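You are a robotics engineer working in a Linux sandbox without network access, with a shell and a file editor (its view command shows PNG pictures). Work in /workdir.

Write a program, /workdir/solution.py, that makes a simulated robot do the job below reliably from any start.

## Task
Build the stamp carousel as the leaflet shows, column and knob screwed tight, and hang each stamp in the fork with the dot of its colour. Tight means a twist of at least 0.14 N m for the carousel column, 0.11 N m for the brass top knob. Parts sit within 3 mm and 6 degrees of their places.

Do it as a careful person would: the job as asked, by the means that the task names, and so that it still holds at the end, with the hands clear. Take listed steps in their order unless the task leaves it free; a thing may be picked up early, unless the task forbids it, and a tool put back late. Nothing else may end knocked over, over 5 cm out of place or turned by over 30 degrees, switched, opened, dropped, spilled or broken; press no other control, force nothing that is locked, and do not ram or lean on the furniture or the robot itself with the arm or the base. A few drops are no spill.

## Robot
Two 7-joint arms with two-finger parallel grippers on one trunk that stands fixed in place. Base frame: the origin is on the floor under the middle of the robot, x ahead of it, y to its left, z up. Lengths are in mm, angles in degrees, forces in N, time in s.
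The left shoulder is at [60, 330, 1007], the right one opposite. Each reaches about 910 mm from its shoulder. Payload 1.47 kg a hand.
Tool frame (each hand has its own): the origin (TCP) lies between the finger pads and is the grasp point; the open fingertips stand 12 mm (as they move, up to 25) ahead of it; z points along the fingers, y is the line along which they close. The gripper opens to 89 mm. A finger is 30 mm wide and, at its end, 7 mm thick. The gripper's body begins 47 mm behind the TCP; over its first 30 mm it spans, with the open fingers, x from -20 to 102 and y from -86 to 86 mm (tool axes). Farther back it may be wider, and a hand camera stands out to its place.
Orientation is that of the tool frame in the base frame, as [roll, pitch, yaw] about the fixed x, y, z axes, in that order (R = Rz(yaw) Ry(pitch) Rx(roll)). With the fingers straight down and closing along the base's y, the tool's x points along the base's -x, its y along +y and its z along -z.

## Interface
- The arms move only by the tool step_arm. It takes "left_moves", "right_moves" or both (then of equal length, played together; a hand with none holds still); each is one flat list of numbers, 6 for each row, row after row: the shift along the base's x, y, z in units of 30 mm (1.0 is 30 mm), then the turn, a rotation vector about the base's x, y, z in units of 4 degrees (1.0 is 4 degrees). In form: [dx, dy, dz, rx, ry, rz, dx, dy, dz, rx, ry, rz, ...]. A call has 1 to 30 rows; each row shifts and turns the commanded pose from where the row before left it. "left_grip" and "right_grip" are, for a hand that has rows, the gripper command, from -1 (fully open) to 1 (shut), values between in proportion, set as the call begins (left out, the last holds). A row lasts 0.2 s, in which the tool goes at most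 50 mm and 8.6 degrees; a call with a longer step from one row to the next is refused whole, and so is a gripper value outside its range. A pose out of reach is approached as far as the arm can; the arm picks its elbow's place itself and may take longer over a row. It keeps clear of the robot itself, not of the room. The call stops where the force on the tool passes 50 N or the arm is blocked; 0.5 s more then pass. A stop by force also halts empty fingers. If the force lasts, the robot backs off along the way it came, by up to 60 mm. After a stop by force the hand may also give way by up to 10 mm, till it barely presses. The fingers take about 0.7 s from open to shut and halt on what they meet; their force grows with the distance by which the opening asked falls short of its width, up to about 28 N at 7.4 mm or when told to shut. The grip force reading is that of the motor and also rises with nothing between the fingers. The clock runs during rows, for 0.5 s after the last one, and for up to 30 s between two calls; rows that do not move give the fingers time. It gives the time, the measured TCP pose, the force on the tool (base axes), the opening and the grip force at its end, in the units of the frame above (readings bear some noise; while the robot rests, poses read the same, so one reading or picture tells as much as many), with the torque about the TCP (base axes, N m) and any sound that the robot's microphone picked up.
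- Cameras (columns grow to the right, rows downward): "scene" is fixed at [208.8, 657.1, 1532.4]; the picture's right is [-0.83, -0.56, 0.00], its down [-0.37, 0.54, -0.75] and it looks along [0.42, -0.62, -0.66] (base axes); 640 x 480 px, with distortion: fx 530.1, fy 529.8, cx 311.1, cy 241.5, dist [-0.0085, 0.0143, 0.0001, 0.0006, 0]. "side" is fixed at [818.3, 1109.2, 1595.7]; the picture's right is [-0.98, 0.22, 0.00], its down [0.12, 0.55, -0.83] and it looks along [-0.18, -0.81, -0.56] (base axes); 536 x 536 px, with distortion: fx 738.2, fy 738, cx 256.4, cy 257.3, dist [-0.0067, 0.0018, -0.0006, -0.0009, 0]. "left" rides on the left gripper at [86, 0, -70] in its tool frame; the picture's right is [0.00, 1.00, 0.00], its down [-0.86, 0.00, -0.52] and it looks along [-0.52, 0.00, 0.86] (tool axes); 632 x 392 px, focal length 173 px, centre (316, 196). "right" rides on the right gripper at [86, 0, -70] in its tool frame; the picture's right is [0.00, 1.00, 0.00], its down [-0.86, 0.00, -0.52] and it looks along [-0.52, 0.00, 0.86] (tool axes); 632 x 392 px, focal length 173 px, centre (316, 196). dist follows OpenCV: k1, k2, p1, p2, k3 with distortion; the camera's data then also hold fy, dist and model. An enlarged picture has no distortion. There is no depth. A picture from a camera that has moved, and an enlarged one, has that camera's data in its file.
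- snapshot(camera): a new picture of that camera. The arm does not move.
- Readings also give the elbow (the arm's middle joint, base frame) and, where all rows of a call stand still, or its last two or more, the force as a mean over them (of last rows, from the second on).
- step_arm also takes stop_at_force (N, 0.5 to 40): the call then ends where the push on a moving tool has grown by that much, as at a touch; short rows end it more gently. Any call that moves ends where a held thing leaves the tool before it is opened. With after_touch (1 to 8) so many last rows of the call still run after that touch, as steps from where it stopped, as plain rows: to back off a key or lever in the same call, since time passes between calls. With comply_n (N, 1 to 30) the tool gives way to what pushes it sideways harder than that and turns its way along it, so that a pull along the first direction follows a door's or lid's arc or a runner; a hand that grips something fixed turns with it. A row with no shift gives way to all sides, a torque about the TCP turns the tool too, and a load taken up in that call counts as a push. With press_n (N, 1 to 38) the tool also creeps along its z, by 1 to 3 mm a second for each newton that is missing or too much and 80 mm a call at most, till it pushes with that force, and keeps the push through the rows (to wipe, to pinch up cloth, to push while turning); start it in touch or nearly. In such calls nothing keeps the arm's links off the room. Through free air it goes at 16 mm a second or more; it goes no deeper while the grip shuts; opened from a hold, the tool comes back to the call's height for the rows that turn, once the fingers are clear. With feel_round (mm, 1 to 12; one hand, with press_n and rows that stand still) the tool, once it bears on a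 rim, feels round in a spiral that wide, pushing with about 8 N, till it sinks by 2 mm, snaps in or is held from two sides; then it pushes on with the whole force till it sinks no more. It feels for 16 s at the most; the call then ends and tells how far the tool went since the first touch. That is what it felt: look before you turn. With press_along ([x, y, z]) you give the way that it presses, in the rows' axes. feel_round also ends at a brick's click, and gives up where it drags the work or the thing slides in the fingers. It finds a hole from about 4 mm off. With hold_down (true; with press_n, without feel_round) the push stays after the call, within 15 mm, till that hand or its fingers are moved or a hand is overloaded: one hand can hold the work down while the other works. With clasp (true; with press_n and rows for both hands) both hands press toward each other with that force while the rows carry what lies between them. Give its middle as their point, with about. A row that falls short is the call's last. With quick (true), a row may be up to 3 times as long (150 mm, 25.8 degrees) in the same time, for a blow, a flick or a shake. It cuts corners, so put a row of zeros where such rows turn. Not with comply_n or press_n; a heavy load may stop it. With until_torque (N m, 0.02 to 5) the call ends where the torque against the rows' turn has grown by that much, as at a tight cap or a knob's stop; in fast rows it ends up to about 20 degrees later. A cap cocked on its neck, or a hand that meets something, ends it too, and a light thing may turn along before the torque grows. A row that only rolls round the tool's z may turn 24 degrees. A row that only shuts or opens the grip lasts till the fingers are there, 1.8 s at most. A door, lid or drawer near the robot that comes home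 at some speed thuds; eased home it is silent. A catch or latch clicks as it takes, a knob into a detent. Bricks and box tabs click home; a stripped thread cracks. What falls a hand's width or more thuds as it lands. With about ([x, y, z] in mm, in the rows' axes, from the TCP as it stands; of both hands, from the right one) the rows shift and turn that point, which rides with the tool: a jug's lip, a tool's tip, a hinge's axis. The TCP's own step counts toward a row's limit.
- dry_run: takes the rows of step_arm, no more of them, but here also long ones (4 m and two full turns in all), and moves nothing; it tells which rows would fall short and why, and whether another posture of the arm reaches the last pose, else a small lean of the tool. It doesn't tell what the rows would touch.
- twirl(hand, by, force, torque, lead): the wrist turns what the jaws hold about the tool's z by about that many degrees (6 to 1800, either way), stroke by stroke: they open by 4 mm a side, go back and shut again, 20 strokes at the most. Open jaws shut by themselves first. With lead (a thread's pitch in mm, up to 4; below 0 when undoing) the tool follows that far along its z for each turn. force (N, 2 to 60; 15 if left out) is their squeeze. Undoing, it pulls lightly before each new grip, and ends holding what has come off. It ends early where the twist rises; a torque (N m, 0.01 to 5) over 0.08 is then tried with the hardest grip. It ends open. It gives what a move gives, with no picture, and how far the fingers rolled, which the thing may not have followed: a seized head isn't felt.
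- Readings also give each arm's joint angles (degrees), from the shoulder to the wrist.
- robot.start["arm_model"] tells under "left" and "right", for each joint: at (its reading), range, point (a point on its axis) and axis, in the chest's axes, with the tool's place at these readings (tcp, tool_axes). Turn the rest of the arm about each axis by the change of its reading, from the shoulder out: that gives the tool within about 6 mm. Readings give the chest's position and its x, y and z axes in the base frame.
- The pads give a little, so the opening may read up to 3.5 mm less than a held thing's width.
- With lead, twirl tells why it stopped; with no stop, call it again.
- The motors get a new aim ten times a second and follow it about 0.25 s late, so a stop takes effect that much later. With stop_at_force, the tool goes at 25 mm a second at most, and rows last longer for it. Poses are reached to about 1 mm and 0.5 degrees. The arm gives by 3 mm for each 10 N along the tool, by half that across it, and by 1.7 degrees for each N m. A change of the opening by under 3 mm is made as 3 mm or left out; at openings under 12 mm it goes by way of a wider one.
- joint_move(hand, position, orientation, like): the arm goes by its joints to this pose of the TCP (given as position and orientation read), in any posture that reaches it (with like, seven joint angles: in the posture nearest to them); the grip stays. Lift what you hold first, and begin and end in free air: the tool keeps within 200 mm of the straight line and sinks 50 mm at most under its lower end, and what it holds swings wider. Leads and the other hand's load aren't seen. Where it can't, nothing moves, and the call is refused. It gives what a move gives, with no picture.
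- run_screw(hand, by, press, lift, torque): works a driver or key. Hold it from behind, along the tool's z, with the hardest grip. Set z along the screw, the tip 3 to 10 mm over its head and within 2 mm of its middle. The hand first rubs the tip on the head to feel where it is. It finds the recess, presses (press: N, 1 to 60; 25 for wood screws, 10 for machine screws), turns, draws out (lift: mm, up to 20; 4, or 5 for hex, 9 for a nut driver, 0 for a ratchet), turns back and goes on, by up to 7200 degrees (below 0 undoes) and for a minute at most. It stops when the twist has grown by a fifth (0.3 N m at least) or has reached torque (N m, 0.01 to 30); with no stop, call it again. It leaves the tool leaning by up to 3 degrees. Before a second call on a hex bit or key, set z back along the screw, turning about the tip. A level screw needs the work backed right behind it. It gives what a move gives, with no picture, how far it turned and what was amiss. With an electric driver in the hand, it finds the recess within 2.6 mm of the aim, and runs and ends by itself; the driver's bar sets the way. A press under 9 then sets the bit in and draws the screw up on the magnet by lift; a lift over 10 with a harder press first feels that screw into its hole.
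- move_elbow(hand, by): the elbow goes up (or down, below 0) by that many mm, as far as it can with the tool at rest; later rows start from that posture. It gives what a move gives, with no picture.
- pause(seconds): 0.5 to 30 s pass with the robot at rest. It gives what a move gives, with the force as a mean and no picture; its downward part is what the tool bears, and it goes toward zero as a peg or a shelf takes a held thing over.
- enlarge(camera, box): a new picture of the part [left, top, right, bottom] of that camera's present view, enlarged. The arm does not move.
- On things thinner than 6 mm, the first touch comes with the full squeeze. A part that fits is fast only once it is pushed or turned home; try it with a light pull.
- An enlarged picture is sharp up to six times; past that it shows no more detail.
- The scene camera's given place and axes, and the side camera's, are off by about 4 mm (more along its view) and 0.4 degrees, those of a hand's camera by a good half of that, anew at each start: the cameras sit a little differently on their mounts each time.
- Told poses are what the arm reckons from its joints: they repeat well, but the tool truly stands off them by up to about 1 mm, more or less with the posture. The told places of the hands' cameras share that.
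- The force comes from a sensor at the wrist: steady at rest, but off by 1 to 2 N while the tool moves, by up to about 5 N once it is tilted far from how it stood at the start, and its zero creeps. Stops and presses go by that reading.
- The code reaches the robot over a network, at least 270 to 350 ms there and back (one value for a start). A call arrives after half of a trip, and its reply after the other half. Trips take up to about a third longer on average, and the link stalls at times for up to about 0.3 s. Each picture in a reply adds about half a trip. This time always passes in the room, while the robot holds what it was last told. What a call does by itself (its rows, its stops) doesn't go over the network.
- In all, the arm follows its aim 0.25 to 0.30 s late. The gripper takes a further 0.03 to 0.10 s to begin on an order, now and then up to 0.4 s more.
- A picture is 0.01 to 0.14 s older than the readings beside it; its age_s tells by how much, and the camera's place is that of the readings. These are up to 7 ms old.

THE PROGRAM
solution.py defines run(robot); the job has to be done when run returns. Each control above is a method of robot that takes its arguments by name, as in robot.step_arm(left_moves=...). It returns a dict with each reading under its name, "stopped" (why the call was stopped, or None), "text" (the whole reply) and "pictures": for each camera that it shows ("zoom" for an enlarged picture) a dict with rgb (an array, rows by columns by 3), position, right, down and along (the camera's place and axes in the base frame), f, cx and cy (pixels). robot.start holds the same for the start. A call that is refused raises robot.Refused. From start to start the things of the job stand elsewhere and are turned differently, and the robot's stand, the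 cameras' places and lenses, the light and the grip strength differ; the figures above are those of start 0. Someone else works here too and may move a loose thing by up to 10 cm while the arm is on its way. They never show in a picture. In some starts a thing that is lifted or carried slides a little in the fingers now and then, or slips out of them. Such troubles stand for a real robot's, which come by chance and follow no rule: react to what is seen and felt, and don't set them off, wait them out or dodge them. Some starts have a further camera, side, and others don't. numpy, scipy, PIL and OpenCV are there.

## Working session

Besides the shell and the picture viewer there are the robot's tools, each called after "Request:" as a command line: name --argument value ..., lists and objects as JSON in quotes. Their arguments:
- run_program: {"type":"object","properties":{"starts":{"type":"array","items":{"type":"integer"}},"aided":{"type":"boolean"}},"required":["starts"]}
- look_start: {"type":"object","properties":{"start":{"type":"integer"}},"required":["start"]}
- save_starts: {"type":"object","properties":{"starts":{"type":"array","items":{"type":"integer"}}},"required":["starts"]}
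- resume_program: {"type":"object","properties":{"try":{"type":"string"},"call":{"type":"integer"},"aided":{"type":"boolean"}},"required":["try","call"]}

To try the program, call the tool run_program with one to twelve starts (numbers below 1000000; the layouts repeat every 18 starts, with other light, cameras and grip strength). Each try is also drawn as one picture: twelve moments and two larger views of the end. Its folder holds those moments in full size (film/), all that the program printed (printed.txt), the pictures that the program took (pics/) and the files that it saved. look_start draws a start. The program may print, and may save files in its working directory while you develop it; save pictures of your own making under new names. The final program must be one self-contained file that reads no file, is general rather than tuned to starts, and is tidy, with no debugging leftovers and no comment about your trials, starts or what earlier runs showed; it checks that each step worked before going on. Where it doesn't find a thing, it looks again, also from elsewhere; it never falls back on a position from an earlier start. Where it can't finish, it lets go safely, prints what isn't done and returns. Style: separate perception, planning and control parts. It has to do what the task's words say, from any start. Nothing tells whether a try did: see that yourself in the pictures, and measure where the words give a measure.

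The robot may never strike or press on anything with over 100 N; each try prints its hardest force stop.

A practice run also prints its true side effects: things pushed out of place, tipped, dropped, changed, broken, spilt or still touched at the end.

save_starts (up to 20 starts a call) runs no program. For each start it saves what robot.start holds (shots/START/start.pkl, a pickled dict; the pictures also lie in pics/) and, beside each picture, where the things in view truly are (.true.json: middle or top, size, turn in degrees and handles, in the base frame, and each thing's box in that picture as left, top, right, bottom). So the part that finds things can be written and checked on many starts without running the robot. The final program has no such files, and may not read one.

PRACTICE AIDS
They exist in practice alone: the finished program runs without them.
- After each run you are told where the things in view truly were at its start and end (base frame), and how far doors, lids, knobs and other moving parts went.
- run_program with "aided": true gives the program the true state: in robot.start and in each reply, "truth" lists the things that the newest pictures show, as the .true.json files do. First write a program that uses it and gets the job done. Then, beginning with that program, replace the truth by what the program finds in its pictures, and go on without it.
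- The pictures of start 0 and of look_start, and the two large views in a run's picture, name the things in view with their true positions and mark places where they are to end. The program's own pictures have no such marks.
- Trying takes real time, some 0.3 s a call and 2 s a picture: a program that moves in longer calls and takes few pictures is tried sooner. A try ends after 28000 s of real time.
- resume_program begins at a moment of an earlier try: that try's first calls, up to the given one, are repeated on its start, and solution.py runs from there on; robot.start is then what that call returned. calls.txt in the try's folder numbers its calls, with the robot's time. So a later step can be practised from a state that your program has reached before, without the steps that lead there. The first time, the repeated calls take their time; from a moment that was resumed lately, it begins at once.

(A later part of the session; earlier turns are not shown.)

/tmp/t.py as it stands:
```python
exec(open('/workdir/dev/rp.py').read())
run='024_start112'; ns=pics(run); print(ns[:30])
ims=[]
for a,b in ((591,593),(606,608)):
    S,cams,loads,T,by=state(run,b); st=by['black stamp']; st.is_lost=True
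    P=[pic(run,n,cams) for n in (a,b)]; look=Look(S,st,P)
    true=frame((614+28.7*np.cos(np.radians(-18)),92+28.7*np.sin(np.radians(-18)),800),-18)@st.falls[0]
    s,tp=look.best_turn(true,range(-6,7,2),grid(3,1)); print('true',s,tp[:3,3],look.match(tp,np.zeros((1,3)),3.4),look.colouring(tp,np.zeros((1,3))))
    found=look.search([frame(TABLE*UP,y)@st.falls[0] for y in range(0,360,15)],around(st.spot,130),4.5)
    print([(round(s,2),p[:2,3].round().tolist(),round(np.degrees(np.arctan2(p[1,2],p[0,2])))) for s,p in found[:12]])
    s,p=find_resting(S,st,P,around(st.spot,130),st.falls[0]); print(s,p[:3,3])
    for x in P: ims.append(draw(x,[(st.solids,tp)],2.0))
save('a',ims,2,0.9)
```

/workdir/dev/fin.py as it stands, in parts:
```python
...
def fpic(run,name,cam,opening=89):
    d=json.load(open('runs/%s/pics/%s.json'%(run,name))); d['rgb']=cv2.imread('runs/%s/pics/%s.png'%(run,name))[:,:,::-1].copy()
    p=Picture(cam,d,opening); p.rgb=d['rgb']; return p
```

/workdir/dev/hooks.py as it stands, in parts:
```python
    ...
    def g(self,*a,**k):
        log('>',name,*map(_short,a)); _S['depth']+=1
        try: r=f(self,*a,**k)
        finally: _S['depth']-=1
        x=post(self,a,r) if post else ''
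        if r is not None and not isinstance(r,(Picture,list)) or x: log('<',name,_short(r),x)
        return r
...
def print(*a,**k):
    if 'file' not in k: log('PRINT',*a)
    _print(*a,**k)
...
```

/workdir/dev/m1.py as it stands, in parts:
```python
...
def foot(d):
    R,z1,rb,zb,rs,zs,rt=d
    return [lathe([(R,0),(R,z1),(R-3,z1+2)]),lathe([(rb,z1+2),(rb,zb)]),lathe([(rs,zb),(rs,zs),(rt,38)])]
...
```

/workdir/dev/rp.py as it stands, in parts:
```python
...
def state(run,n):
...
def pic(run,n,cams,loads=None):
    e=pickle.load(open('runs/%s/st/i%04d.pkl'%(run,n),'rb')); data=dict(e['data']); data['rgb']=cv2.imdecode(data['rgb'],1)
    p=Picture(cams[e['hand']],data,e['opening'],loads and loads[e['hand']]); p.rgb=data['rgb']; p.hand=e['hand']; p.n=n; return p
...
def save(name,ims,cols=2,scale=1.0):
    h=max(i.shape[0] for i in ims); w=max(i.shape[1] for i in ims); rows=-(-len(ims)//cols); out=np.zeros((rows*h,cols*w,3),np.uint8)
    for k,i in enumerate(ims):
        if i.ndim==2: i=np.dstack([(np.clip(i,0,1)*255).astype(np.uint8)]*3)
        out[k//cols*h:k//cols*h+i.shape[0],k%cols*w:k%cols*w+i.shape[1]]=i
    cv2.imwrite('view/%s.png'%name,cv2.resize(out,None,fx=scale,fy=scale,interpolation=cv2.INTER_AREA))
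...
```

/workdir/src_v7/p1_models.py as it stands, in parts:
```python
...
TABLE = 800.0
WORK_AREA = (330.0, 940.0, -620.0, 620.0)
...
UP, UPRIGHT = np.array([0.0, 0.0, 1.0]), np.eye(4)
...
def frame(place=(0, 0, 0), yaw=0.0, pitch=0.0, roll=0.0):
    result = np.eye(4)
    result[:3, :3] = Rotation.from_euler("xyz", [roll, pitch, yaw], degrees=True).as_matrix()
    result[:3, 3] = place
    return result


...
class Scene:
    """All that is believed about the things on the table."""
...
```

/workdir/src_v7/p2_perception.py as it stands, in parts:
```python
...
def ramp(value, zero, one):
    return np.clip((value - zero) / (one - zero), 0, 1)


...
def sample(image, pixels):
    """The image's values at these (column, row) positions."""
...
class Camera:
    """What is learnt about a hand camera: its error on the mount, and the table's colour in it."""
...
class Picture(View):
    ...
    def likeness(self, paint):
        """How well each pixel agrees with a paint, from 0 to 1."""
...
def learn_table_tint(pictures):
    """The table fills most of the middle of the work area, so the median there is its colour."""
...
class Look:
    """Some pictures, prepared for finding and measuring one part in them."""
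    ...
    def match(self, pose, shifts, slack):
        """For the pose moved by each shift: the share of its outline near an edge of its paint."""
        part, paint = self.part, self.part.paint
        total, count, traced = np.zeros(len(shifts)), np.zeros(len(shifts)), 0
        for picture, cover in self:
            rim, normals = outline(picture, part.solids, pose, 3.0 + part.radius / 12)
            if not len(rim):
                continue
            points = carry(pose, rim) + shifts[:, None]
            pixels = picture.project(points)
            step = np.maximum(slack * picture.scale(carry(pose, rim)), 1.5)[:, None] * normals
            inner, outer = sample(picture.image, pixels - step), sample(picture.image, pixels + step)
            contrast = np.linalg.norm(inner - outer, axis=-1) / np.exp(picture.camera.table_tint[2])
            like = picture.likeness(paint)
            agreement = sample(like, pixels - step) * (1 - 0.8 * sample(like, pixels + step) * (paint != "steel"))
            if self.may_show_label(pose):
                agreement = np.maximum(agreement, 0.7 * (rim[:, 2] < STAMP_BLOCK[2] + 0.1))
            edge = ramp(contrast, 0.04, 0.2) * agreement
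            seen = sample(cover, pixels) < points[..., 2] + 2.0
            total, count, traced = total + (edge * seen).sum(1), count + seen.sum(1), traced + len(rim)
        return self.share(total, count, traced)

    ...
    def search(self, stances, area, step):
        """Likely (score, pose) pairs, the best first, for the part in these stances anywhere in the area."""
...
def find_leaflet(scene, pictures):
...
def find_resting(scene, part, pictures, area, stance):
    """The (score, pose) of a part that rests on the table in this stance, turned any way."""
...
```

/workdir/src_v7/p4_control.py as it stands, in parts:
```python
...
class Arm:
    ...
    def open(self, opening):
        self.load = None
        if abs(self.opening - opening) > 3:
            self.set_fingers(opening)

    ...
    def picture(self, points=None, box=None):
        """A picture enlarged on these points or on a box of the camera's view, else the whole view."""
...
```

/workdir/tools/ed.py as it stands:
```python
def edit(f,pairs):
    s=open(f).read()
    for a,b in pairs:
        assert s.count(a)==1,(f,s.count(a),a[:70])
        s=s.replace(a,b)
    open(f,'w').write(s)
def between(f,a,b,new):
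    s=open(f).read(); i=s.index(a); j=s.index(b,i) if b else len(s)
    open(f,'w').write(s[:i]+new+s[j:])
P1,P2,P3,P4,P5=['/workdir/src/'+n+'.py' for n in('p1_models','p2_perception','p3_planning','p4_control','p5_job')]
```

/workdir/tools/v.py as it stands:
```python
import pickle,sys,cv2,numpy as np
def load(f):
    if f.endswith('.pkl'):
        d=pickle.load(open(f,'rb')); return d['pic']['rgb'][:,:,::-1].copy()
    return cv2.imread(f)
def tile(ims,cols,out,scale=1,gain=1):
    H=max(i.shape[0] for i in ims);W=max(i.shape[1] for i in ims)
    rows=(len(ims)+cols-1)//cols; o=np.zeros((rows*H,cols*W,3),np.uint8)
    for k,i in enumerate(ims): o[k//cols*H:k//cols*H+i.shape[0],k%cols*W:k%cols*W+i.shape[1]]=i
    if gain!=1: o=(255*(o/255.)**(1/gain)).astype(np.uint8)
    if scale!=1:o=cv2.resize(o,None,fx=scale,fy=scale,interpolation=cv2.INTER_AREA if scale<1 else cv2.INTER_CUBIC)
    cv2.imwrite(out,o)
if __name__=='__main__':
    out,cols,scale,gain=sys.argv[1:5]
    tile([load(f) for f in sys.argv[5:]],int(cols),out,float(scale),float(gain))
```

```bash
cd /workdir && cat > /tmp/t2.py <<'EOF'
exec(open('/workdir/dev/rp.py').read())
run='024_start112'
ims=[]
for a,b in ((591,593),(606,608)):
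    S,cams,loads,T,by=state(run,b); st=by['black stamp']; st.is_lost=True
    P=[pic(run,n,cams) for n in (a,b)]
    for x in P: ims.append(x.likeness('black'))
save('a',ims,2,0.9)
EOF
python3 /tmp/t2.py; cat dev/t36.py | head -50; cat dev/t38.py | head -60; cat dev/t37.py | head -50
```

```text
# collect look_round cases with fallen parts
import re,glob,pickle,os
cases=[]
for run in sorted(glob.glob('runs/01[5679]_*')+glob.glob('runs/02*')):
    if not os.path.isdir(run+'/st'): continue
    have=sorted(int(f[-8:-4]) for f in glob.glob(run+'/st/i*.pkl')); L=open(run+'/log.txt').read().splitlines(); seen=set()
    for i,l in enumerate(L):
        m=re.match(r' *(\d+) +[\d.]+ +> look_round (.*) (\d+)$',l)
        if not m: continue
        n=int(m[1]); ns=[k for k in have if k>n][:2]
        if len(ns)<2: continue
        d=pickle.load(open(run+'/st/p%04d.pkl'%ns[1],'rb')); name=m[2]
        t=d['truth'].get({'wheel':'carousel wheel','column':'carousel column','knob':'brass top knob','foot':'iron carousel foot'}.get(name,name.replace('stamp','office stamp')))
        if not t or t['centre'][2]<790 or 'stamp' not in name: continue
        key=(name,tuple(t['centre']),m[3])
        if key in seen: continue
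        seen.add(key); cases.append((run[5:],name,int(m[3]),ns,t)); print(run[5:],name,m[3],ns,t['centre'],t['tilt'],t['yaw'])
pickle.dump(cases,open('dev/lying.pkl','wb'))
exec(open('/workdir/dev/rp.py').read())
V=sys.argv[1]
_tr=Look.traces
def traces(self,picture,pose):
    r=_tr(self,picture,pose); part=self.part
    if part in self.scene.stamps and lean_of(pose)>30:
        L,D,T=STAMP_BLOCK
        if 'b' in V: r=r+[(*outline(picture,part.solids[:1],pose,1.8),'any')]
        if 'f' in V:
            up=pose[2,:3]
            face=block((-L,L),(np.sign(up[1])*D,),(3,T)) if abs(up[1])>0.7 else block((np.sign(up[0])*L,),(-D,D),(3,T))
            r=r+[(*outline(picture,[face],pose,1.8),'any')]
    return r
Look.traces=traces
if 'c' in V:
    s=src[src.index('def find_resting'):src.index('def find_near')].replace('else 4, grid','else 12, grid'); exec(s)
cases=pickle.load(open('dev/lying.pkl','rb')); m=[]
for k,(run,name,rad,ns,t) in enumerate(cases):
    if t['tilt']==13 or (run=='017_start64' and ns[0] not in (207,287)): continue
    S,cams,loads,T,by=state(run,ns[1])
    st=by[name]; P=[pic(run,n,cams) for n in ns]; st.is_lost=True; t0=time.time()
    f=[find_resting(S,st,P,around(st.spot,rad),s) for s in S.stances(st)]
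    sc=[f[i][0]+0.08*(i==0) for i in range(3)]
    b=int(np.argmax(sc)); e=[None if p is None else np.linalg.norm((carry(p,(0,0,37))-t['centre'])[:2]) for _,p in f]
    true={0:0,89:1,99:2}[t['tilt']]; m.append(sc[true]-max(sc[:true]+sc[true+1:]))
    if true: print(run,name[:6],ns[0],'true',true,'got',b,' '.join('%.2f(%s)'%(s,'-' if x is None else '%.0f'%x) for (s,_),x in zip(f,e)),'OK' if b==true and e[b]<4.5 else 'BAD','%.0fs'%(time.time()-t0))
print(V,'margins',np.round(sorted(m),2))
exec(open('/workdir/dev/rp.py').read())
cases=pickle.load(open('dev/lying.pkl','rb'))
for k,(run,name,rad,ns,t) in enumerate(cases):
    if t['tilt']==13 or (run=='017_start64' and ns[0] not in (207,287)) or k%2!=int(sys.argv[1]): continue
    try: S,cams,loads,T,by=state(run,ns[1])
    except Exception as e: print(run,'skip'); continue
    st=by[name]; P=[pic(run,n,cams) for n in ns]; st.is_lost=True; t0=time.time()
    f=[find_resting(S,st,P,around(st.spot,rad),s) for s in S.stances(st)]
    b=max(range(3),key=lambda i:f[i][0]+0.08*(i==0)); e=[None if p is None else np.linalg.norm((carry(p,(0,0,37))-t['centre'])[:2]) for _,p in f]
    true={0:0,89:1,99:2}[t['tilt']]
    print(run,name[:6],ns[0],'true',true,'got',b,' '.join('%.2f(%s)'%(s,'-' if x is None else '%.0f'%x) for (s,_),x in zip(f,e)),'OK' if b==true and e[b]<3.5 else 'BAD','%.0fs'%(time.time()-t0))
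```

View /workdir/view/a.png

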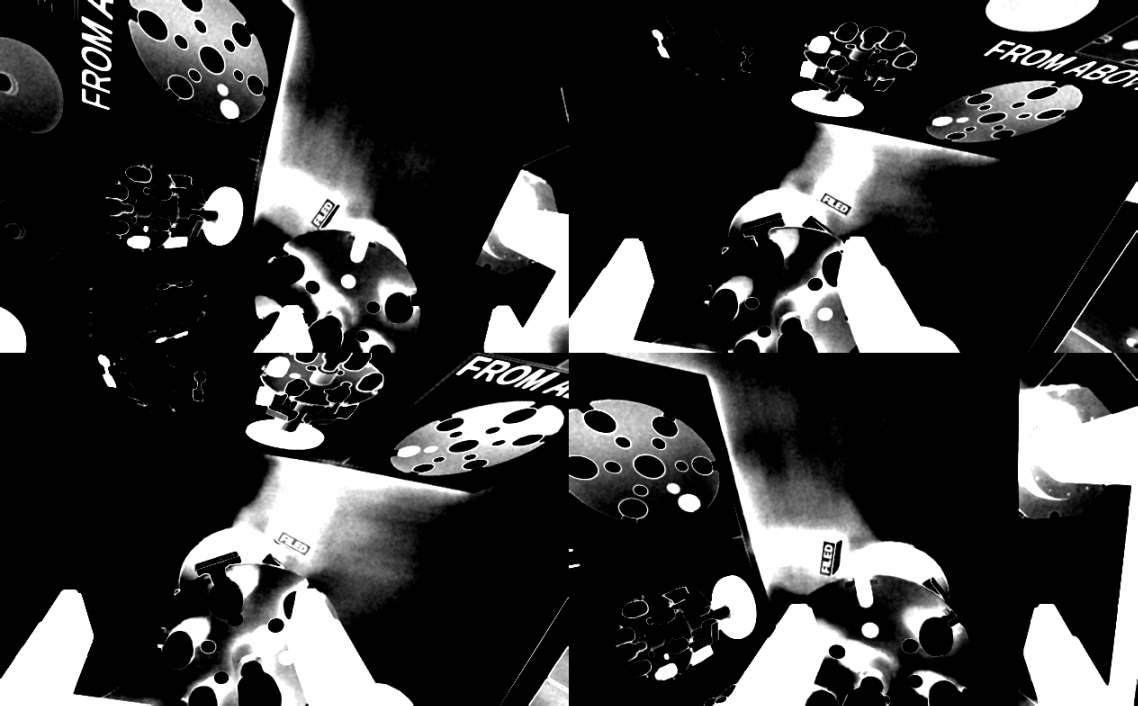

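```bash
cd /workdir && cat > /tmp/e.py <<'EOF'
exec(open('/workdir/tools/ed.py').read())
edit(P2,[("""            like = picture.likeness(paint)
            agreement = sample(like, pixels - step) * (1 - 0.8 * sample(like, pixels + step) * (paint != "steel"))
""","""            runs_on = sample(picture.likeness(paint), pixels + step) * (paint != "steel")
            if paint == "black":        # a shadow looks black too, but is lighter than the thing in it
                runs_on *= ramp((outer.sum(-1) + 18) / (inner.sum(-1) + 18), 1.6, 1.25)
            agreement = sample(picture.likeness(paint), pixels - step) * (1 - 0.8 * runs_on)
""")])
EOF
python3 /tmp/e.py; head -20 dev/off.py; time python3 /tmp/t.py
```

```text
import sys,glob,pickle,time,importlib.util
sys.path[:0]=['tools']
src=''.join(open(f).read() for f in sorted(glob.glob('/workdir/src/p*.py')))
exec(compile(src,'sol','exec'),globals())
from v import tile
np.set_printoptions(precision=2,suppress=True,linewidth=200)
TN={'leaflet':'stamp carousel leaflet','foot':'iron carousel foot','wheel':'carousel wheel','column':'carousel column','knob':'brass top knob'}
def tname(p): return TN.get(p.name,p.name.replace('stamp','office stamp'))
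def LP(f,cam,hand):
    d=pickle.load(open(f,'rb')); p=Picture(cam,d['pic'],d['state'][hand+'_width']); p.rgb=d['pic']['rgb']; return p
def draw(pic,items,gain=1.4,cover=None):
    im=(255*(pic.rgb[:,:,::-1]/255.)**(1/gain)).astype(np.uint8).copy()
    if cover is not None: im[cover>4000]=im[cover>4000]//2+np.array([0,0,90],np.uint8)
    for solids,pose in items:
        rim,_=outline(pic,solids,pose,3.0)
        for p in pic.project(carry(pose,rim)): cv2.circle(im,(int(p[0]*16),int(p[1]*16)),10,(0,255,0),-1,cv2.LINE_AA,4)
    return im
def loadD(d):
    R=pickle.load(open(d+'/D.pkl','rb')); cams={h:Camera() for h in SHOULDERS}; out=[]
    for e in R['D']:
[587, 589, 591, 593, 600, 602, 606, 608, 614, 617, 622, 624, 629, 631, 633, 635, 641, 644, 649, 651, 656, 659, 663, 665, 671, 674, 679, 681, 686, 688]
true 0.7549581756858019 [577.84 102.43 810.21] [0.56] [1.]
[(np.float64(0.59), [578.0, 99.0], -15), (np.float64(0.47), [587.0, 112.0], -165), (np.float64(0.46), [584.0, 115.0], -30), (np.float64(0.46), [594.0, 94.0], 150), (np.float64(0.45), [578.0, 102.0], 90), (np.float64(0.43), [575.0, 82.0], 0), (np.float64(0.41), [585.0, 124.0], -150), (np.float64(0.41), [596.0, 97.0], 165), (np.float64(0.41), [595.0, 82.0], 105), (np.float64(0.41), [594.0, 104.0], 180), (np.float64(0.4), [615.0, 84.0], 120), (np.float64(0.4), [597.0, 99.0], 135)]
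0.748263466561571 [577.49 102.37 810.21]
true 0.7600605340677712 [577.84 101.43 810.21] [0.61] [1.]
[(np.float64(0.55), [579.0, 98.0], -15), (np.float64(0.48), [585.0, 114.0], -30), (np.float64(0.45), [593.0, 116.0], -165), (np.float64(0.44), [586.0, 99.0], 180), (np.float64(0.43), [572.0, 85.0], 0), (np.float64(0.43), [591.0, 127.0], -150), (np.float64(0.43), [579.0, 105.0], 90), (np.float64(0.43), [595.0, 98.0], 150), (np.float64(0.42), [591.0, 127.0], -45), (np.float64(0.4), [585.0, 96.0], 120), (np.float64(0.4), [593.0, 95.0], 165), (np.float64(0.38), [596.0, 80.0], 105)]
0.7506359793499299 [577.51 102.33 810.21]
real	0m5.250s
user	0m5.346s
sys	0m0.085s
```

```bash
cd /workdir && ls dev; cat dev/fin.py; for f in dev/t39.py dev/t40.py dev/t41.py dev/t42.py dev/t43.py; do echo "== $f"; head -22 $f | cut -c1-220; done; ls runs | sed 's/_start.*//' | uniq -c | tail -14
```

```text
base0.py
c1.py
cal.pkl
cal12.pkl
col1.py
d1.py
d2.py
e1.py
e2.py
e3.py
e4.py
eng0.py
fin.py
hooks.py
lab.pkl
lying.pkl
m1.py
off.py
pokes.py
ref.pkl
rp.py
t1.py
t10.py
t11.py
t12.py
t13.py
t14.py
t15.py
t16.py
t17.py
t18.py
t19.py
t2.py
t20.py
t21.py
t22.py
t23.py
t24.py
t25.py
t26.py
t27.py
t28.py
t29.py
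t3.py
t30.py
t31.py
t32.py
t33.py
t34.py
t35.py
t36.py
t37.py
t38.py
t39.py
t4.py
t40.py
t41.py
t42.py
t43.py
t44.py
t45.py
t5.py
t6.py
t7.py
t8.py
t9.py
x1.py
exec(open('/workdir/dev/rp.py').read())
import json
def fpic(run,name,cam,opening=89):
    d=json.load(open('runs/%s/pics/%s.json'%(run,name))); d['rgb']=cv2.imread('runs/%s/pics/%s.png'%(run,name))[:,:,::-1].copy()
    p=Picture(cam,d,opening); p.rgb=d['rgb']; return p
== dev/t39.py
import sys; sys.argv=['','cf']
exec(open('/workdir/dev/t38.py').read().split("cases=")[0])
cases=pickle.load(open('dev/lying.pkl','rb')); ims=[]
for k,(run,name,rad,ns,t) in enumerate(cases):
    if t['tilt']!=89 or 'black' not in name: continue
    S,cams,loads,T,by=state(run,ns[1])
    st=by[name]; P=[pic(run,n,cams) for n in ns]; st.is_lost=True; L=Look(S,st,P)
    base=st.falls[0]; base=frame(-carry(base,(0,0,37))*(1,1,0))@base
    s,pose=L.best_turn(frame(on_table(np.array(t['centre'],float)))@base,range(0,360,3),grid(3,1))
    print(run,ns,s,yaw_of(pose),t['yaw'],'match',L.match(pose,np.zeros((1,3)),3.4),'col',L.colouring(pose,np.zeros((1,3))))
    f=L.search([frame(TABLE*UP,y)@st.falls[0] for y in range(0,360,15)],around(st.spot,rad),4.5)
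    print(' ',[(round(a,2),int(st.mismatch.__func__(type('X',(),dict(pose=pose,height=74,yaws=(0,)))(),b))) for a,b in f[:30]])
    for p in P:
        c=p.project(carry(pose,(0,0,37))).astype(int); im=draw(p,[(st.solids,pose)],gain=2.0); x,y=np.clip(c-(100,80),0,(432,232)); ims.append(cv2.resize(im[y:y+160,x:x+200],None,fx=2.5,fy=2.5))
save('k',ims,2)
== dev/t40.py
exec(open('/workdir/dev/rp.py').read())
import re
def feats(S,stamp,picture,pose):
    xs=np.linspace(-14,14,29); cover=picture.cover(S,stamp); out=[]
    for side in (-1,1):
        face = carry(pose, [[(x, STAMP_BLOCK[1] * side, z) for z in (8, 10, 12)] for x in xs])
        facing = side * pose[:3, 1] @ unit(picture.eye[:3, 3] - face.mean((0, 1)))
        weight = ramp(facing, 0.25, 0.5) * ramp(picture.shows(cover, face).mean(), 0.85, 1.0)
        tints = sample(picture.tints, picture.project(face)).reshape(len(xs), -1)
        ripple = (tints - np.polyval(np.polyfit(xs, tints, 1), xs[:, None])).std(0).reshape(3, 3)
        if weight>0.3: out.append((side,weight,np.median(np.linalg.norm(ripple, axis=1)),sample(picture.likeness(stamp.paint), picture.project(face)).mean(),picture.scale(pose[:3,3])))
    return out
R=[]
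for run in sorted(glob.glob('runs/01[79]_*')):
    run=run[5:]; L=open('runs/%s/log.txt'%run).read().splitlines()
    for i,l in enumerate(L):
        m=re.match(r' *(\d+) +[\d.]+ +(seen|hanging) (\w+ stamp) ',l)
        if not m or not any('look_at_side' in x for x in L[max(0,i-6):i]): continue
        n=int(m[1]); S,cams,loads,T,by=state(run,n); st=by[m[3]]; t=T[tname(st)]
        if t['tilt']>3: continue
        p=pic(run,n,cams); pose=frame(np.array(t['centre'],float)-37*UP,t['yaw'])
        pose=Look(S,st,[p]).fit(pose,(3,3,0,0,0,3))
== dev/t41.py
import re,glob,sys,pickle,numpy as np,os
for run in sorted(sum([glob.glob('runs/%s_*'%r) for r in sys.argv[1:]],[])):
    L=open(run+'/log.txt').read().splitlines(); out=[]
    f=sorted(glob.glob(run+'/st/step02.pkl'))
    if not f: continue
    foot=pickle.load(open(f[0],'rb'))['poses']['foot'][0][:3,3]
    for i,l in enumerate(L):
        m=re.search(r'PRINT Trouble: the (.*) (slipped|slid)',l)
        if not m or any('INJECT' in x for x in L[i-9:i]): continue
        d=[x for x in L[:i] if re.match(r' *\d+ +[\d.]+ +\. ',x)][-1]; q=np.array(re.search(r'\[([^\]]*)\] F',re.sub(r'\{.*\}','',d))[1].split(),float)
        out.append('%s %s r%d z%d'%(m[1].split()[0],m[2][:4],np.hypot(*(q[:2]-foot[:2])),q[2]-800))
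    print(run[5:],out,L[-8].split('PRINT')[-1][:40] if 0 else [x.split('PRINT ')[1][:50] for x in L if 'Not done' in x])
== dev/t42.py
exec(open('/workdir/dev/rp.py').read())
doubt=lambda shape=None: np.zeros(shape) if shape else 0.0
S,cams,loads,T,by=state('019_start75',169); k=by['knob']
plan=plan_transfer(S,k,0*SPINS,np.zeros((2,len(LEANS),24)))
g=raised(holding_pose(k,k.pose,plan.grasp),hover_for(k)); print(g)
r=plan_route(S,plan.hand,np.array([603.7,96.9,1013.,-69.9,0]),g,50); print(r[::4].round())
S,cams,loads,T,by=state('019_start68',196); k=by['knob']; P=[pic('019_start68',n,cams) for n in (194,196)]
f=[find_resting(S,k,P,around(k.spot,130),s) for s in S.stances(k)]; k.pose=max(f,key=lambda o:o[0])[1]; k.is_lost=False; print(k.pose.round(1),S.foot.place)
print([(round(c),h,q.round().tolist()) for c,h,q,w in lying_grasps(S,k,k.balance,0)][:20])
plan=plan_righting(S,k,doubt); print(plan.__dict__)
== dev/t43.py
import re,glob,sys,pickle,numpy as np,os
for run in sorted(sum([glob.glob('runs/%s_*'%r) for r in sys.argv[1:]],[])):
    L=open(run+'/log.txt').read().splitlines(); first={}
    for l in L:
        m=re.match(r' *(\d+) +[\d.]+ +> grip (\w+)',l)
        if m: first.setdefault(m[2],int(m[1]))
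    prev={}; out=[]
    for f in sorted(glob.glob(run+'/st/p*.pkl')):
        n=int(f[-8:-4]); T=pickle.load(open(f,'rb'))['truth']
        for k,t in T.items():
            if 'centre' not in t: continue
            key=[w for w in ('red','yellow','green','blue','purple','black','column','wheel','knob') if w in k]; c=np.array(t['centre'],float)
            if k in prev and np.linalg.norm(c-prev[k])>8 and n<=first.get(key[0] if key else '',1e9): out.append('%d %s %s'%(n,k[:14],(c-prev[k]).round().astype(int).tolist()))
            prev[k]=c
    if out: print(run[5:],out[:4])
      4 011
     12 012
      1 013
     12 014
     12 015
      1 016
     12 017
      6 018
     12 019
      3 020
     12 021
     12 022
     12 023
      1 024
```

```bash
cd /workdir && python3 dev/t36.py | wc -l && python3 dev/t38.py x
```

```text
41
015_start4 blue s 261 true 2 got 2 0.58(9) 0.43(4) 0.71(4) OK 2s
015_start4 blue s 286 true 1 got 1 0.49(13) 0.77(2) 0.60(3) OK 2s
015_start4 blue s 364 true 1 got 1 0.50(15) 0.82(2) 0.65(2) OK 2s
015_start4 blue s 388 true 1 got 1 0.31(23) 0.81(1) 0.73(1) OK 2s
015_start7 black  309 true 2 got 2 0.53(10) 0.44(1) 0.74(1) OK 3s
017_start64 yellow 207 true 1 got 1 0.22(27) 0.69(2) 0.53(3) OK 2s
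017_start64 yellow 287 true 1 got 1 0.27(15) 0.70(2) 0.50(1) OK 2s
019_start66 black  461 true 1 got 1 0.43(94) 0.67(1) 0.55(1) OK 3s
019_start70 black  310 true 1 got 1 0.27(6) 0.64(1) 0.49(4) OK 3s
019_start70 black  353 true 1 got 1 0.36(3) 0.67(1) 0.49(2) OK 2s
019_start73 green  325 true 2 got 2 0.23(29) 0.44(3) 0.64(3) OK 2s
019_start73 green  351 true 1 got 1 0.27(19) 0.72(1) 0.61(1) OK 2s
019_start73 green  374 true 1 got 1 0.23(11) 0.73(1) 0.53(3) OK 2s
019_start73 green  532 true 1 got 1 0.28(11) 0.73(2) 0.60(1) OK 2s
x margins [0.05 0.08 0.11 0.12 0.13 0.13 0.15 0.15 0.17 0.17 0.18 0.2  0.2  0.21 0.4  0.43 0.44 0.45 0.49 0.49 0.49 0.52 0.53 0.54 0.56 0.58 0.6 ]Traceback (most recent call last):
  File "/workdir/dev/t36.py", line 6, in <module>
    have=sorted(int(f[-8:-4]) for f in glob.glob(run+'/st/i*.pkl')); L=open(run+'/log.txt').read().splitlines(); seen=set()
                                                                       ~~~~^^^^^^^^^^^^^^^^
FileNotFoundError: [Errno 2] No such file or directory: 'runs/023_start112/log.txt'
```

```bash
cd /workdir && head -40 runs/021_start78/log.txt | cut -c1-170; ls runs/023_start104 runs/023_start104/pics | head -40; cat dev/hooks.py | head -120
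```

```text
   0    0.0  === STEP 0 call 0
   0    0.0  > get_ready
   0    0.0   > park
   1    2.2   . l step_ 7  [ 422.6  188.9 1130.1 -179.9    0. ] F [-0.3  0.2  0.1] tw 0.010 w 88.8 el 1302.1 J [  39.  -14.   -4.   90. -155.] J2 -16 ey 362 aside 23  
   1    2.2   > park
   2    9.1    . l step_ 30  [ 399.5  495.6 1130.    22.2   -0.1] F [-0.5 -0.1  0.4] tw -0.010 w 88.8 el 1301.2 J [ -9. -14.  -4.  90.   0.] J2 -18 ey 335 aside -12  
   3   10.6    . l step_ 3  [ 398.9  499.9 1129.7   25.     0. ] F [-0.2  0.   0.4] tw -0.010 w 88.8 el 1301.2 J [-10. -14.  -4.  90.   2.] J2 -18 ey 334 aside -12  
   4   12.8   . r step_ 7  [ 405.1 -225.  1130.2 -180.     0. ] F [ 0.  -0.2  0. ] tw 0.000 w 88.8 el 1273.1 J [  79.  -42.  -22.   95. -141.] J2 -33 ey -462 aside -129  
   4   12.8   > survey 
   5   14.7    . r move_ 0 {'by': 150} [ 404.8 -224.  1130.2 -180.     0. ] F [-0.3 -0.2 -0.1] tw -0.000 w 88.8 el 1298.1 J [  34.  -13.   -5.   90. -158.] J2 -22 ey -374
left_position: [398.9, 499.9, 1129.7]
left_orientation: [179.9, 0.0, 25.0]
left_force: [-0.2, 0.2, 0.6]
left_wrist_torque: [-0.03, -0.04, 0 
   6   21.6    . r step_ 30  [ 470.6  -61.1 1119.9   -0.    35.1] F [ 0.  -0.1  0.1] tw -0.002 w 88.8 el 1293.8 J [ 0. 35. -9. 48. 41.] J2 -22 ey -299 aside 50  
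   8   23.5    . r move_ 0 {'by': 150} [ 471.2  -61.1 1119.8   -0.    35. ] F [-0.3  0.3 -0.3] tw -0.012 w 88.8 el 1298.9 J [ 13.  24. -17.  49.  46.] J2 -20 ey -321 asid
left_position: [398.9, 499.9, 1129.7]
left_orientation: [179.9, 0.1, 25.0]
left_force: [0.0, -0.1, 0.3]
left_wrist_torque: [0.02, 0.01, 0.0 
   9   26.6    . r step_ 11  [ 449.6 -329.8 1120.2   -0.1   35.1] F [-0.1  0.1  0.1] tw -0.006 w 88.8 el 1253.0 J [ 12.  -9. -12.  47.   9.] J2 -44 ey -373 aside 74  
  10   26.6    > park
  11   30.0     . r step_ 10  [ 399.8 -498.7 1130.3  -24.8    0.1] F [0.1 0.  0.2] tw -0.000 w 88.8 el 1298.9 J [  4. -24.  -8.  90.   6.] J2 -20 ey -355 aside -24  
  12   32.9    . l step_ 10  [ 449.6  330.1 1120.1   -0.1   34.9] F [-1.2  0.4  0.5] tw -0.015 w 88.8 el 1255.2 J [ 2. -2. -2. 46.  1.] J2 -43 ey 337 aside 79  
  14   36.7    . l step_ 12  [ 469.7   59.8 1120.2   -0.1   34.9] F [-1.9  0.3  0.9] tw -0.003 w 88.8 el 1293.0 J [-2. 37. -8. 48. 40.] J2 -23 ey 295 aside -34  
  15   36.7   > calibrate left
  16   39.3    . l move_ 0 {'by': 150} [ 469.7   59.8 1119.9   -0.1   34.9] F [-1.6  0.1  0.7] tw 0.000 w 88.8 el 1297.9 J [ 12.  26. -16.  49.  46.] J2 -20 ey 319 aside 
left_position: [469.7, 59.8, 1119.9]
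left_orientation: [179.9, -34.9, 0.0]
left_force: [-1.6, 0.1, 0.7]
left_wrist_torque: [0.0, -0.12, 0.0 
  17   42.6    . l step_ 12  [ 580.1  174.  1003.5  -28.    30.1] F [-0.9  0.   0.6] tw -0.009 w 88.8 el 1302.9 J [ 18.  -2.  12.  28. -22.] J2 -5 ey 324 aside 13  
  19   46.2    . l step_ 11  [ 404.8   15.5 1025.1  -28.    30.1] F [-1.   0.3  0.4] tw -0.009 w 88.8 el 1295.9 J [22. 22.  0. 32. 16.] J2 -22 ey 337 aside -11  
  21   48.0    . l move_ 0 {'by': 150} [ 404.9   15.6 1025.1  -28.    30.1] F [-1.   0.2  0.4] tw -0.014 w 88.8 el 1295.9 J [22. 22.  0. 32. 16.] J2 -22 ey 337 aside -45 
left_position: [404.9, 15.6, 1025.1]
left_orientation: [-179.7, -30.1, -28.2]
left_force: [-1.0, 0.2, 0.4]
left_wrist_torque: [0.0, -0.09,  
  22   53.0    . l step_ 21  [ 629.1   32.2  997.6 -138.2    0.3] F [-0.4  0.1  0.4] tw -0.010 w 88.8 el 1210.1 J [  24.    6.   -3.   83. -109.] J2 36 ey 235 aside 71  
  24   56.9    . l step_ 12  [622.1  92.6 974.3 -88.2   0. ] F [-0.3  0.1  0.4] tw 0.000 w 88.8 el 1241.2 J [ 26.  -5.   2.  74. -67.] J2 28 ey 252 aside 8  
runs/023_start104:
calls.txt
film
film.png
pics
printed.txt
solution.py

runs/023_start104/pics:
000_left.json
000_left.png
000_right.json
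000_right.png
000_scene.json
000_scene.png
000_side.json
000_side.png
010_zoom.json
010_zoom.png
014_zoom.json
014_zoom.png
019_zoom.json
019_zoom.png
023_zoom.json
023_zoom.png
027_zoom.json
027_zoom.png
029_zoom.json
029_zoom.png
032_zoom.json
032_zoom.png
034_zoom.json
034_zoom.png
037_zoom.json
037_zoom.png
039_zoom.json
039_zoom.png
042_zoom.json
042_zoom.png
048_zoom.json


# ======== DEV HOOKS ========
import pickle, time, os, traceback
np.set_printoptions(precision=2,suppress=True,linewidth=220)
_LOG=open('log.txt','w'); _S=dict(job=None,truth={},n=0,fit=0,t=0,depth=0)
def log(*a):
    print('%4d %6.1f'%(_S['n'],_S['t']),' '*_S['depth'],*a,file=_LOG); _LOG.flush()
_TN={'leaflet':'stamp carousel leaflet','foot':'iron carousel foot','wheel':'carousel wheel','column':'carousel column','knob':'brass top knob'}
def _err(part,pose):
    t=_S['truth'].get(_TN.get(part.name,part.name.replace('stamp','office stamp')))
    if not t or pose is None: return ''
    c=carry(pose,(0,0,part.height/2)); m=60 if part.name=='wheel' else 360
    y=((yaw_of(pose)-t['yaw']-(30 if m==60 else 0)+m/2)%m-m/2) if len(part.yaws)>1 else 0
    return 'ERR %s yaw %.1f tilt %s'%(c-t['centre'],y,t['tilt'])
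def _short(a):
    if isinstance(a,Part): return a.name
    if isinstance(a,Transfer): return 'T(%s to %s lean %d %s)'%(a.hand,wrap(tool_pose(a.target@inverse(a.grasp))*[0,0,0,1,1])[3:].round(),lean_of(a.target),a.target[:3,3].round())+str(a.is_final)
    if isinstance(a,np.ndarray): return str(a[:3,3].round(1))+' %.1f/%.1f'%(yaw_of(a),lean_of(a)) if a.shape==(4,4) else (str(a.round(1)) if a.size<7 else '')
    if isinstance(a,(list,dict,set,Picture)): return ''
    if isinstance(a,tuple): return '('+','.join(_short(x) for x in a)+')'
    if isinstance(a,float): return '%.2f'%a
    return str(a)
def _trace(cls,name,post=None):
    f=getattr(cls,name)
    def g(self,*a,**k):
        log('>',name,*map(_short,a)); _S['depth']+=1
        try: r=f(self,*a,**k)
        finally: _S['depth']-=1
        x=post(self,a,r) if post else ''
        if r is not None and not isinstance(r,(Picture,list)) or x: log('<',name,_short(r),x)
        return r
    setattr(cls,name,g)
for _n in 'drag turn_wheel put_home look_at_side get_ready take_stock survey find look_round read_label pick grip set_down fetch thread_on mount fasten tighten put_wheel hang slide_in retake release feel_top put_back bring_round make_room leave_wheel let_go park'.split()+list(globals().get('_MORE',[])):
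    if hasattr(Job,_n): _trace(Job,_n)
_trace(Job,'calibrate',lambda s,a,r:'cam %s %s foot %s'%(s.arm.camera.error[:3,3],Rotation.from_matrix(s.arm.camera.error[:3,:3]).as_rotvec(degrees=True),_err(s.scene.foot,s.scene.foot.pose)))
_trace(Job,'review',lambda s,a,r:str([p.name[:3] for p in s.unhung if p.mounted or p.is_lost])+' '+_err(s.scene.wheel,s.scene.wheel.pose))
_trace(Job,'poke',lambda s,a,r:'')
_trace(Job,'measure_carousel')
_ml=Job.measure_load
def _measure_load(s,*a,**k):
    part,g0=s.arm.load; r=_ml(s,*a,**k); g1=s.arm.load[1]; G=(0,0,part.grip_height)
    log('load',part.name,'d',carry(g1,G)-carry(g0,G),'rot',Rotation.from_matrix(g1[:3,:3]@g0[:3,:3].T).as_rotvec(degrees=True),'end',g1[:3,3]-g0[:3,3],'w',s.arm.opening,_err(part,s.arm.tool@g1)); return r
Job.measure_load=_measure_load
_fu=find_resting
def find_resting(scene,part,pictures,area,stance):
    s,p=_fu(scene,part,pictures,area,stance); log('seen',part.name,'%.2f'%s,_short(p) if p is not None else '',_err(part,p)); return s,p
_fn=find_near
def find_near(scene,part,pictures,pose,*a):
    s,p=_fn(scene,part,pictures,pose,*a); log('near',part.name,'%.2f'%s,'d',p[:3,3]-pose[:3,3],_err(part,p)); return s,p
_ff=find_in_fingers
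def find_in_fingers(scene,picture):
    s,g=_ff(scene,picture); log('infingers %.2f'%s,'before',_err(picture.load[0],picture.tool@picture.load[1])); return s,g
_fh=find_hanging
def find_hanging(scene,stamp,picture,span):
    p=_fh(scene,stamp,picture,span); log('hanging',stamp.name,'sharp %.1f'%Look(scene,stamp,[picture]).square_up(stamp.pose,span,4.0)[0],'lab %.2f'%label_evidence(scene,stamp,[picture],p),'misturn %.1f'%wrap(yaw_of(p)-yaw_of(scene.seat(stamp))),_err(stamp,p)); return p
_pl=plan_low_route
def plan_low_route(scene,hand,start,goal,opening,load):
    t=time.process_time(); r=_pl(scene,hand,start,goal,opening,load); b=carry(tool_frame(r)@load[1],load[0].corners)[...,2].min(1)-TABLE
    log('route %.1fs'%(time.process_time()-t),' '.join('(%d,%d,%d)'%(*r[k,:2],b[k]) for k in np.linspace(0,len(r)-1,8).astype(int))); return r
_mt=Job.gone_things
def _moved(s,but):
    r=_mt(s,but)
    if r: log('MOVED?',[p.name for p in r])
    return r
Job.gone_things=_moved
_call=Arm.call
def _c(s,control,**k):
    r=_call(s,control,**k); _S['n']+=1; _S['t']=r.get('time',_S['t'])
    for t in r.get('truth') or []: _S['truth'][t['name']]=t
    if control not in('enlarge','snapshot'):
        o={a:b for a,b in k.items() if 'moves' not in a and a!='hand'}; n=len(k.get(s.hand+'_moves',[]))//6
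        log('.',s.hand[0],control[:5],n,o or '',np.r_[s.tool[:3,3],wrap(tool_pose(s.tool)[3:])].round(1),'F',s.reading('force'),'tw %.3f'%s.twist(),'w',s.opening,'el',s.reading('elbow')[2],'J',s.reading('joint angles')[[0,2,4,5,6]].round(),'J2 %d ey %d aside %d'%(s.reading('joint angles')[1],s.reading('elbow')[1],np.cross(Posture(s.hand,s.q[None]).level[0],s.reading('elbow')-SHOULDERS[s.hand])[2]),r['text'][:150] if control=='move_elbow' and _S['n']<30 else '',
            *[(a,r[a]) for a in r if a in('fingers rolled',) or 'sound' in a or 'heard' in a],'STOP '+r['stopped'].replace('the force on the tool changed by as much as was asked','touch')[:110].split('; the commanded')[0] if r.get('stopped') else '')
    return r
Arm.call=_c
_pi=Picture.__init__
def _pinit(s,camera,data,*a,**k):
    _pi(s,camera,data,*a,**k); s.rgb=data['rgb']; s.n=_S['n']; s.raw=data
Picture.__init__=_pinit
_fit=Look.fit
def _f(s,pose,*a,**k):
    r=_fit(s,pose,*a,**k); os.makedirs('fit',exist_ok=True); _S['fit']+=1
    if len(s.pictures)<3:
      for pic,cover in s:
        im=(255*(pic.rgb[:,:,::-1]/255.)**(1/1.4)).astype(np.uint8).copy()
        for P,c in((pose,(0,0,255)),(r,(0,255,0))):
            pts=carry(P,outline(pic,s.part.marks,P,2.0)[0])
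            if len(pts):
              for p in pic.project(pts[pic.shows(cover,pts)]): cv2.circle(im,(int(p[0]*16),int(p[1]*16)),12,c,-1,cv2.LINE_AA,4)
        cv2.imwrite('fit/%04d_%s.jpg'%(pic.n,s.part.name.split()[0]),im)
    return r
Look.fit=_f
def _dump(job,name):
    st=dict(scene=job.scene,cams={h:a.camera for h,a in job.arms.items()},loads={h:a.load for h,a in job.arms.items()},hand=job.arm and job.arm.hand)
    def plain(o):
        if isinstance(o,Part): return o.name
    d=dict(poses={p.name:(p.pose,p.mounted,p.label,p.is_lost) for p in job.scene.parts},scene={k:v for k,v in job.scene.__dict__.items() if k in('forks','table_rim','dot_misfits','loading_side')},
           cams={h:a.camera.__dict__ for h,a in job.arms.items()},loads={h:a.load and (a.load[0].name,a.load[1]) for h,a in job.arms.items()},hand=st['hand'],truth=_S['truth'])
    os.makedirs('st',exist_ok=True); pickle.dump(d,open('st/%s.pkl'%name,'wb'))
def _restore(job,f):
    d=pickle.load(open(f,'rb')); by={p.name:p for p in job.scene.parts}
    for n,(a,b,c,e) in d['poses'].items(): by[n].pose,by[n].mounted,by[n].label,by[n].is_lost=a,b,c,e
    job.uncalibrated=[]; job.unhung=[p for p in job.scene.stamps if not p.mounted]
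    job.scene.__dict__.update(d['scene'])
    if 'table_rim' not in d['scene']:
        e=pickle.load(open(f[:-6]+'02.pkl','rb')); job.scene.table_rim=ConvexHull(np.concatenate([carry(a,by[n].solids[0].corners) for n,(a,*_) in e['poses'].items() if a is not None])[:,:2]).equations
    for h,a in job.arms.items():
        a.camera.__dict__.update(d['cams'][h]); a.load=d['loads'][h] and (by[d['loads'][h][0]],d['loads'][h][1]); a.grip_width=a.opening
    job.arm=d['hand'] and job.arms[d['hand']]
_ap=Arm.picture
def _pic(s,*a,**k):
    r=_ap(s,*a,**k); _dump(_S['job'],'p%04d'%_S['n']); pickle.dump(dict(data=dict(r.raw,rgb=cv2.imencode('.png',r.rgb)[1]),opening=r.opening,hand=s.hand),open('st/i%04d.pkl'%_S['n'],'wb')); return r
Arm.picture=_pic
_att=Job.attempt
def _attempt(s,step,*a,**k):
    _S['step']=_S.get('step',-1)+1
    if _RESUME and _S['step']<_RESUME[1]: return True
    if _STOP is not None and _S['step']>=_STOP: return False
    _dump(s,'step%02d'%_S['step']); log('=== STEP',_S['step'],'call',_S['n'])
```

```bash
cd /workdir && cat > dev/t46.py <<'EOF'
# old vs new match(): foot and black stamp in the opening survey
exec(open('/workdir/dev/fin.py').read())
old={}; exec(compile(''.join(open(f).read() for f in sorted(glob.glob('/workdir/src_v7/p*.py'))),'old','exec'),old)
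NEW=Look.match
import types
OLD=types.FunctionType(old['Look'].match.__code__,globals())
runs=sorted(glob.glob('runs/02[23]_*'))[int(sys.argv[1])::2]
for run in runs:
    run=run[5:]; names=sorted(f[-13:-5] for f in glob.glob('runs/%s/pics/*_zoom.json'%run))[:4]
    c=[Camera(),Camera()]; P=[fpic(run,n,c[k//2]) for k,n in enumerate(names)]
    learn_table_tint(P[:2]); learn_table_tint(P[2:]); out=[]
    for m in (OLD,NEW):
        Look.match=m; S=Scene(); S.leaflet.pose=find_leaflet(S,P)
        f=Look(S,S.foot,P).search([frame(TABLE*UP)],WORK_AREA,6.0); S.foot.pose=f[0][1]
        rival=max([s for s,p in f if np.linalg.norm(p[:3,3]-f[0][1][:3,3])>40]+[0])
        st=S.stamps[-1]; g=Look(S,st,P).search([frame(TABLE*UP,y) for y in range(0,180,45)],WORK_AREA,3.0)
        s,p=find_resting(S,st,P,WORK_AREA,UPRIGHT)
        r2=max([a for a,b in g if np.linalg.norm(b[:3,3]-p[:3,3])>20]+[0])
        out.append('foot %s %.2f/%.2f black %s %.2f/%.2f cl %.2f'%(f[0][1][:2,3].round(),f[0][0],rival,p[:2,3].round(),g[0][0],r2,s))
    print(run,' || '.join(out),flush=True)
EOF
(python3 dev/t46.py 0 > /tmp/a0.txt 2>&1 & python3 dev/t46.py 1 > /tmp/a1.txt 2>&1; wait); cat /tmp/a0.txt /tmp/a1.txt
```

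```text
022_start100 foot [522. -20.] 0.77/0.22 black [ 485. -345.] 0.45/0.22 cl 0.63 || foot [522. -20.] 0.91/0.23 black [ 485. -345.] 0.51/0.25 cl 0.63
022_start90 foot [678.  94.] 0.74/0.17 black [ 789. -193.] 0.44/0.19 cl 0.61 || foot [678.  94.] 0.94/0.22 black [ 789. -193.] 0.57/0.24 cl 0.61
022_start92 foot [ 678. -134.] 0.72/0.22 black [ 763. -411.] 0.37/0.21 cl 0.70 || foot [ 678. -134.] 0.82/0.30 black [ 763. -411.] 0.69/0.30 cl 0.70
022_start94 foot [522. 160.] 0.73/0.22 black [391. 114.] 0.39/0.23 cl 0.68 || foot [522. 160.] 0.78/0.26 black [391. 114.] 0.54/0.24 cl 0.68
022_start96 foot [624.  28.] 0.75/0.20 black [528. -89.] 0.40/0.19 cl 0.59 || foot [624.  28.] 0.90/0.21 black [528. -89.] 0.49/0.22 cl 0.59
022_start98 foot [522.  88.] 0.73/0.21 black [ 564. -183.] 0.46/0.21 cl 0.62 || foot [522.  88.] 0.86/0.25 black [ 564. -183.] 0.63/0.25 cl 0.62
023_start102 foot [534. -26.] 0.81/0.20 black [ 495. -164.] 0.43/0.21 cl 0.77 || foot [534. -26.] 0.93/0.23 black [ 495. -164.] 0.58/0.27 cl 0.77
023_start104 foot [624. -38.] 0.84/0.23 black [ 682. -244.] 0.57/0.25 cl 0.79 || foot [624. -38.] 0.88/0.25 black [ 682. -244.] 0.74/0.25 cl 0.79
023_start106 foot [636. -98.] 0.75/0.20 black [ 577. -361.] 0.45/0.20 cl 0.63 || foot [636. -98.] 0.81/0.23 black [ 577. -361.] 0.54/0.24 cl 0.63
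023_start108 foot [678.  88.] 0.70/0.19 black [ 790. -194.] 0.40/0.19 cl 0.58 || foot [678.  88.] 0.89/0.22 black [ 790. -194.] 0.53/0.23 cl 0.58
023_start110 foot [ 678. -134.] 0.79/0.22 black [ 759. -406.] 0.49/0.18 cl 0.81 || foot [ 678. -134.] 0.88/0.31 black [ 759. -406.] 0.81/0.22 cl 0.81
023_start112 foot [522. 160.] 0.72/0.19 black [395. 115.] 0.47/0.21 cl 0.75 || foot [522. 160.] 0.81/0.25 black [395. 115.] 0.61/0.28 cl 0.75
022_start101 foot [582.   4.] 0.80/0.23 black [ 650. -348.] 0.57/0.18 cl 0.73 || foot [582.   4.] 0.92/0.23 black [ 650. -348.] 0.71/0.21 cl 0.73
022_start91 foot [564. 142.] 0.79/0.20 black [475. -65.] 0.58/0.27 cl 0.79 || foot [564. 142.] 0.86/0.22 black [475. -65.] 0.77/0.33 cl 0.79
022_start93 foot [636.   4.] 0.76/0.20 black [ 640. -122.] 0.46/0.18 cl 0.67 || foot [636.   4.] 0.88/0.22 black [ 640. -122.] 0.56/0.22 cl 0.67
022_start95 foot [618.  -8.] 0.66/0.21 black [ 540. -313.] 0.44/0.19 cl 0.59 || foot [618.  -8.] 0.75/0.23 black [ 540. -313.] 0.51/0.23 cl 0.59
022_start97 foot [510. 154.] 0.67/0.15 black [679. -75.] 0.46/0.21 cl 0.65 || foot [504. 160.] 0.72/0.16 black [679. -75.] 0.52/0.26 cl 0.65
022_start99 foot [ 522. -116.] 0.77/0.22 black [ 517. -393.] 0.46/0.20 cl 0.67 || foot [ 522. -116.] 0.83/0.25 black [ 517. -393.] 0.54/0.24 cl 0.67
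023_start103 foot [618. 130.] 0.84/0.24 black [ 858. -209.] 0.73/0.20 cl 0.84 || foot [618. 130.] 0.91/0.30 black [ 858. -209.] 0.81/0.22 cl 0.84
023_start105 foot [636.  34.] 0.85/0.21 black [ 512. -246.] 0.48/0.22 cl 0.76 || foot [636.  34.] 0.95/0.23 black [ 512. -246.] 0.61/0.22 cl 0.76
023_start107 foot [660. 106.] 0.79/0.17 black [559. -48.] 0.67/0.20 cl 0.79 || foot [660. 106.] 0.94/0.20 black [559. -48.] 0.74/0.24 cl 0.79
023_start109 foot [564. 136.] 0.61/0.18 black [474. -62.] 0.38/0.24 cl 0.53 || foot [564. 136.] 0.71/0.23 black [474. -62.] 0.59/0.29 cl 0.53
023_start111 foot [636.  10.] 0.78/0.24 black [ 638. -118.] 0.51/0.23 cl 0.67 || foot [636.  10.] 0.92/0.26 black [ 638. -118.] 0.59/0.26 cl 0.67
023_start113 foot [624. -14.] 0.71/0.20 black [ 541. -315.] 0.45/0.18 cl 0.61 || foot [624.  -8.] 0.79/0.22 black [ 541. -315.] 0.52/0.21 cl 0.61
```

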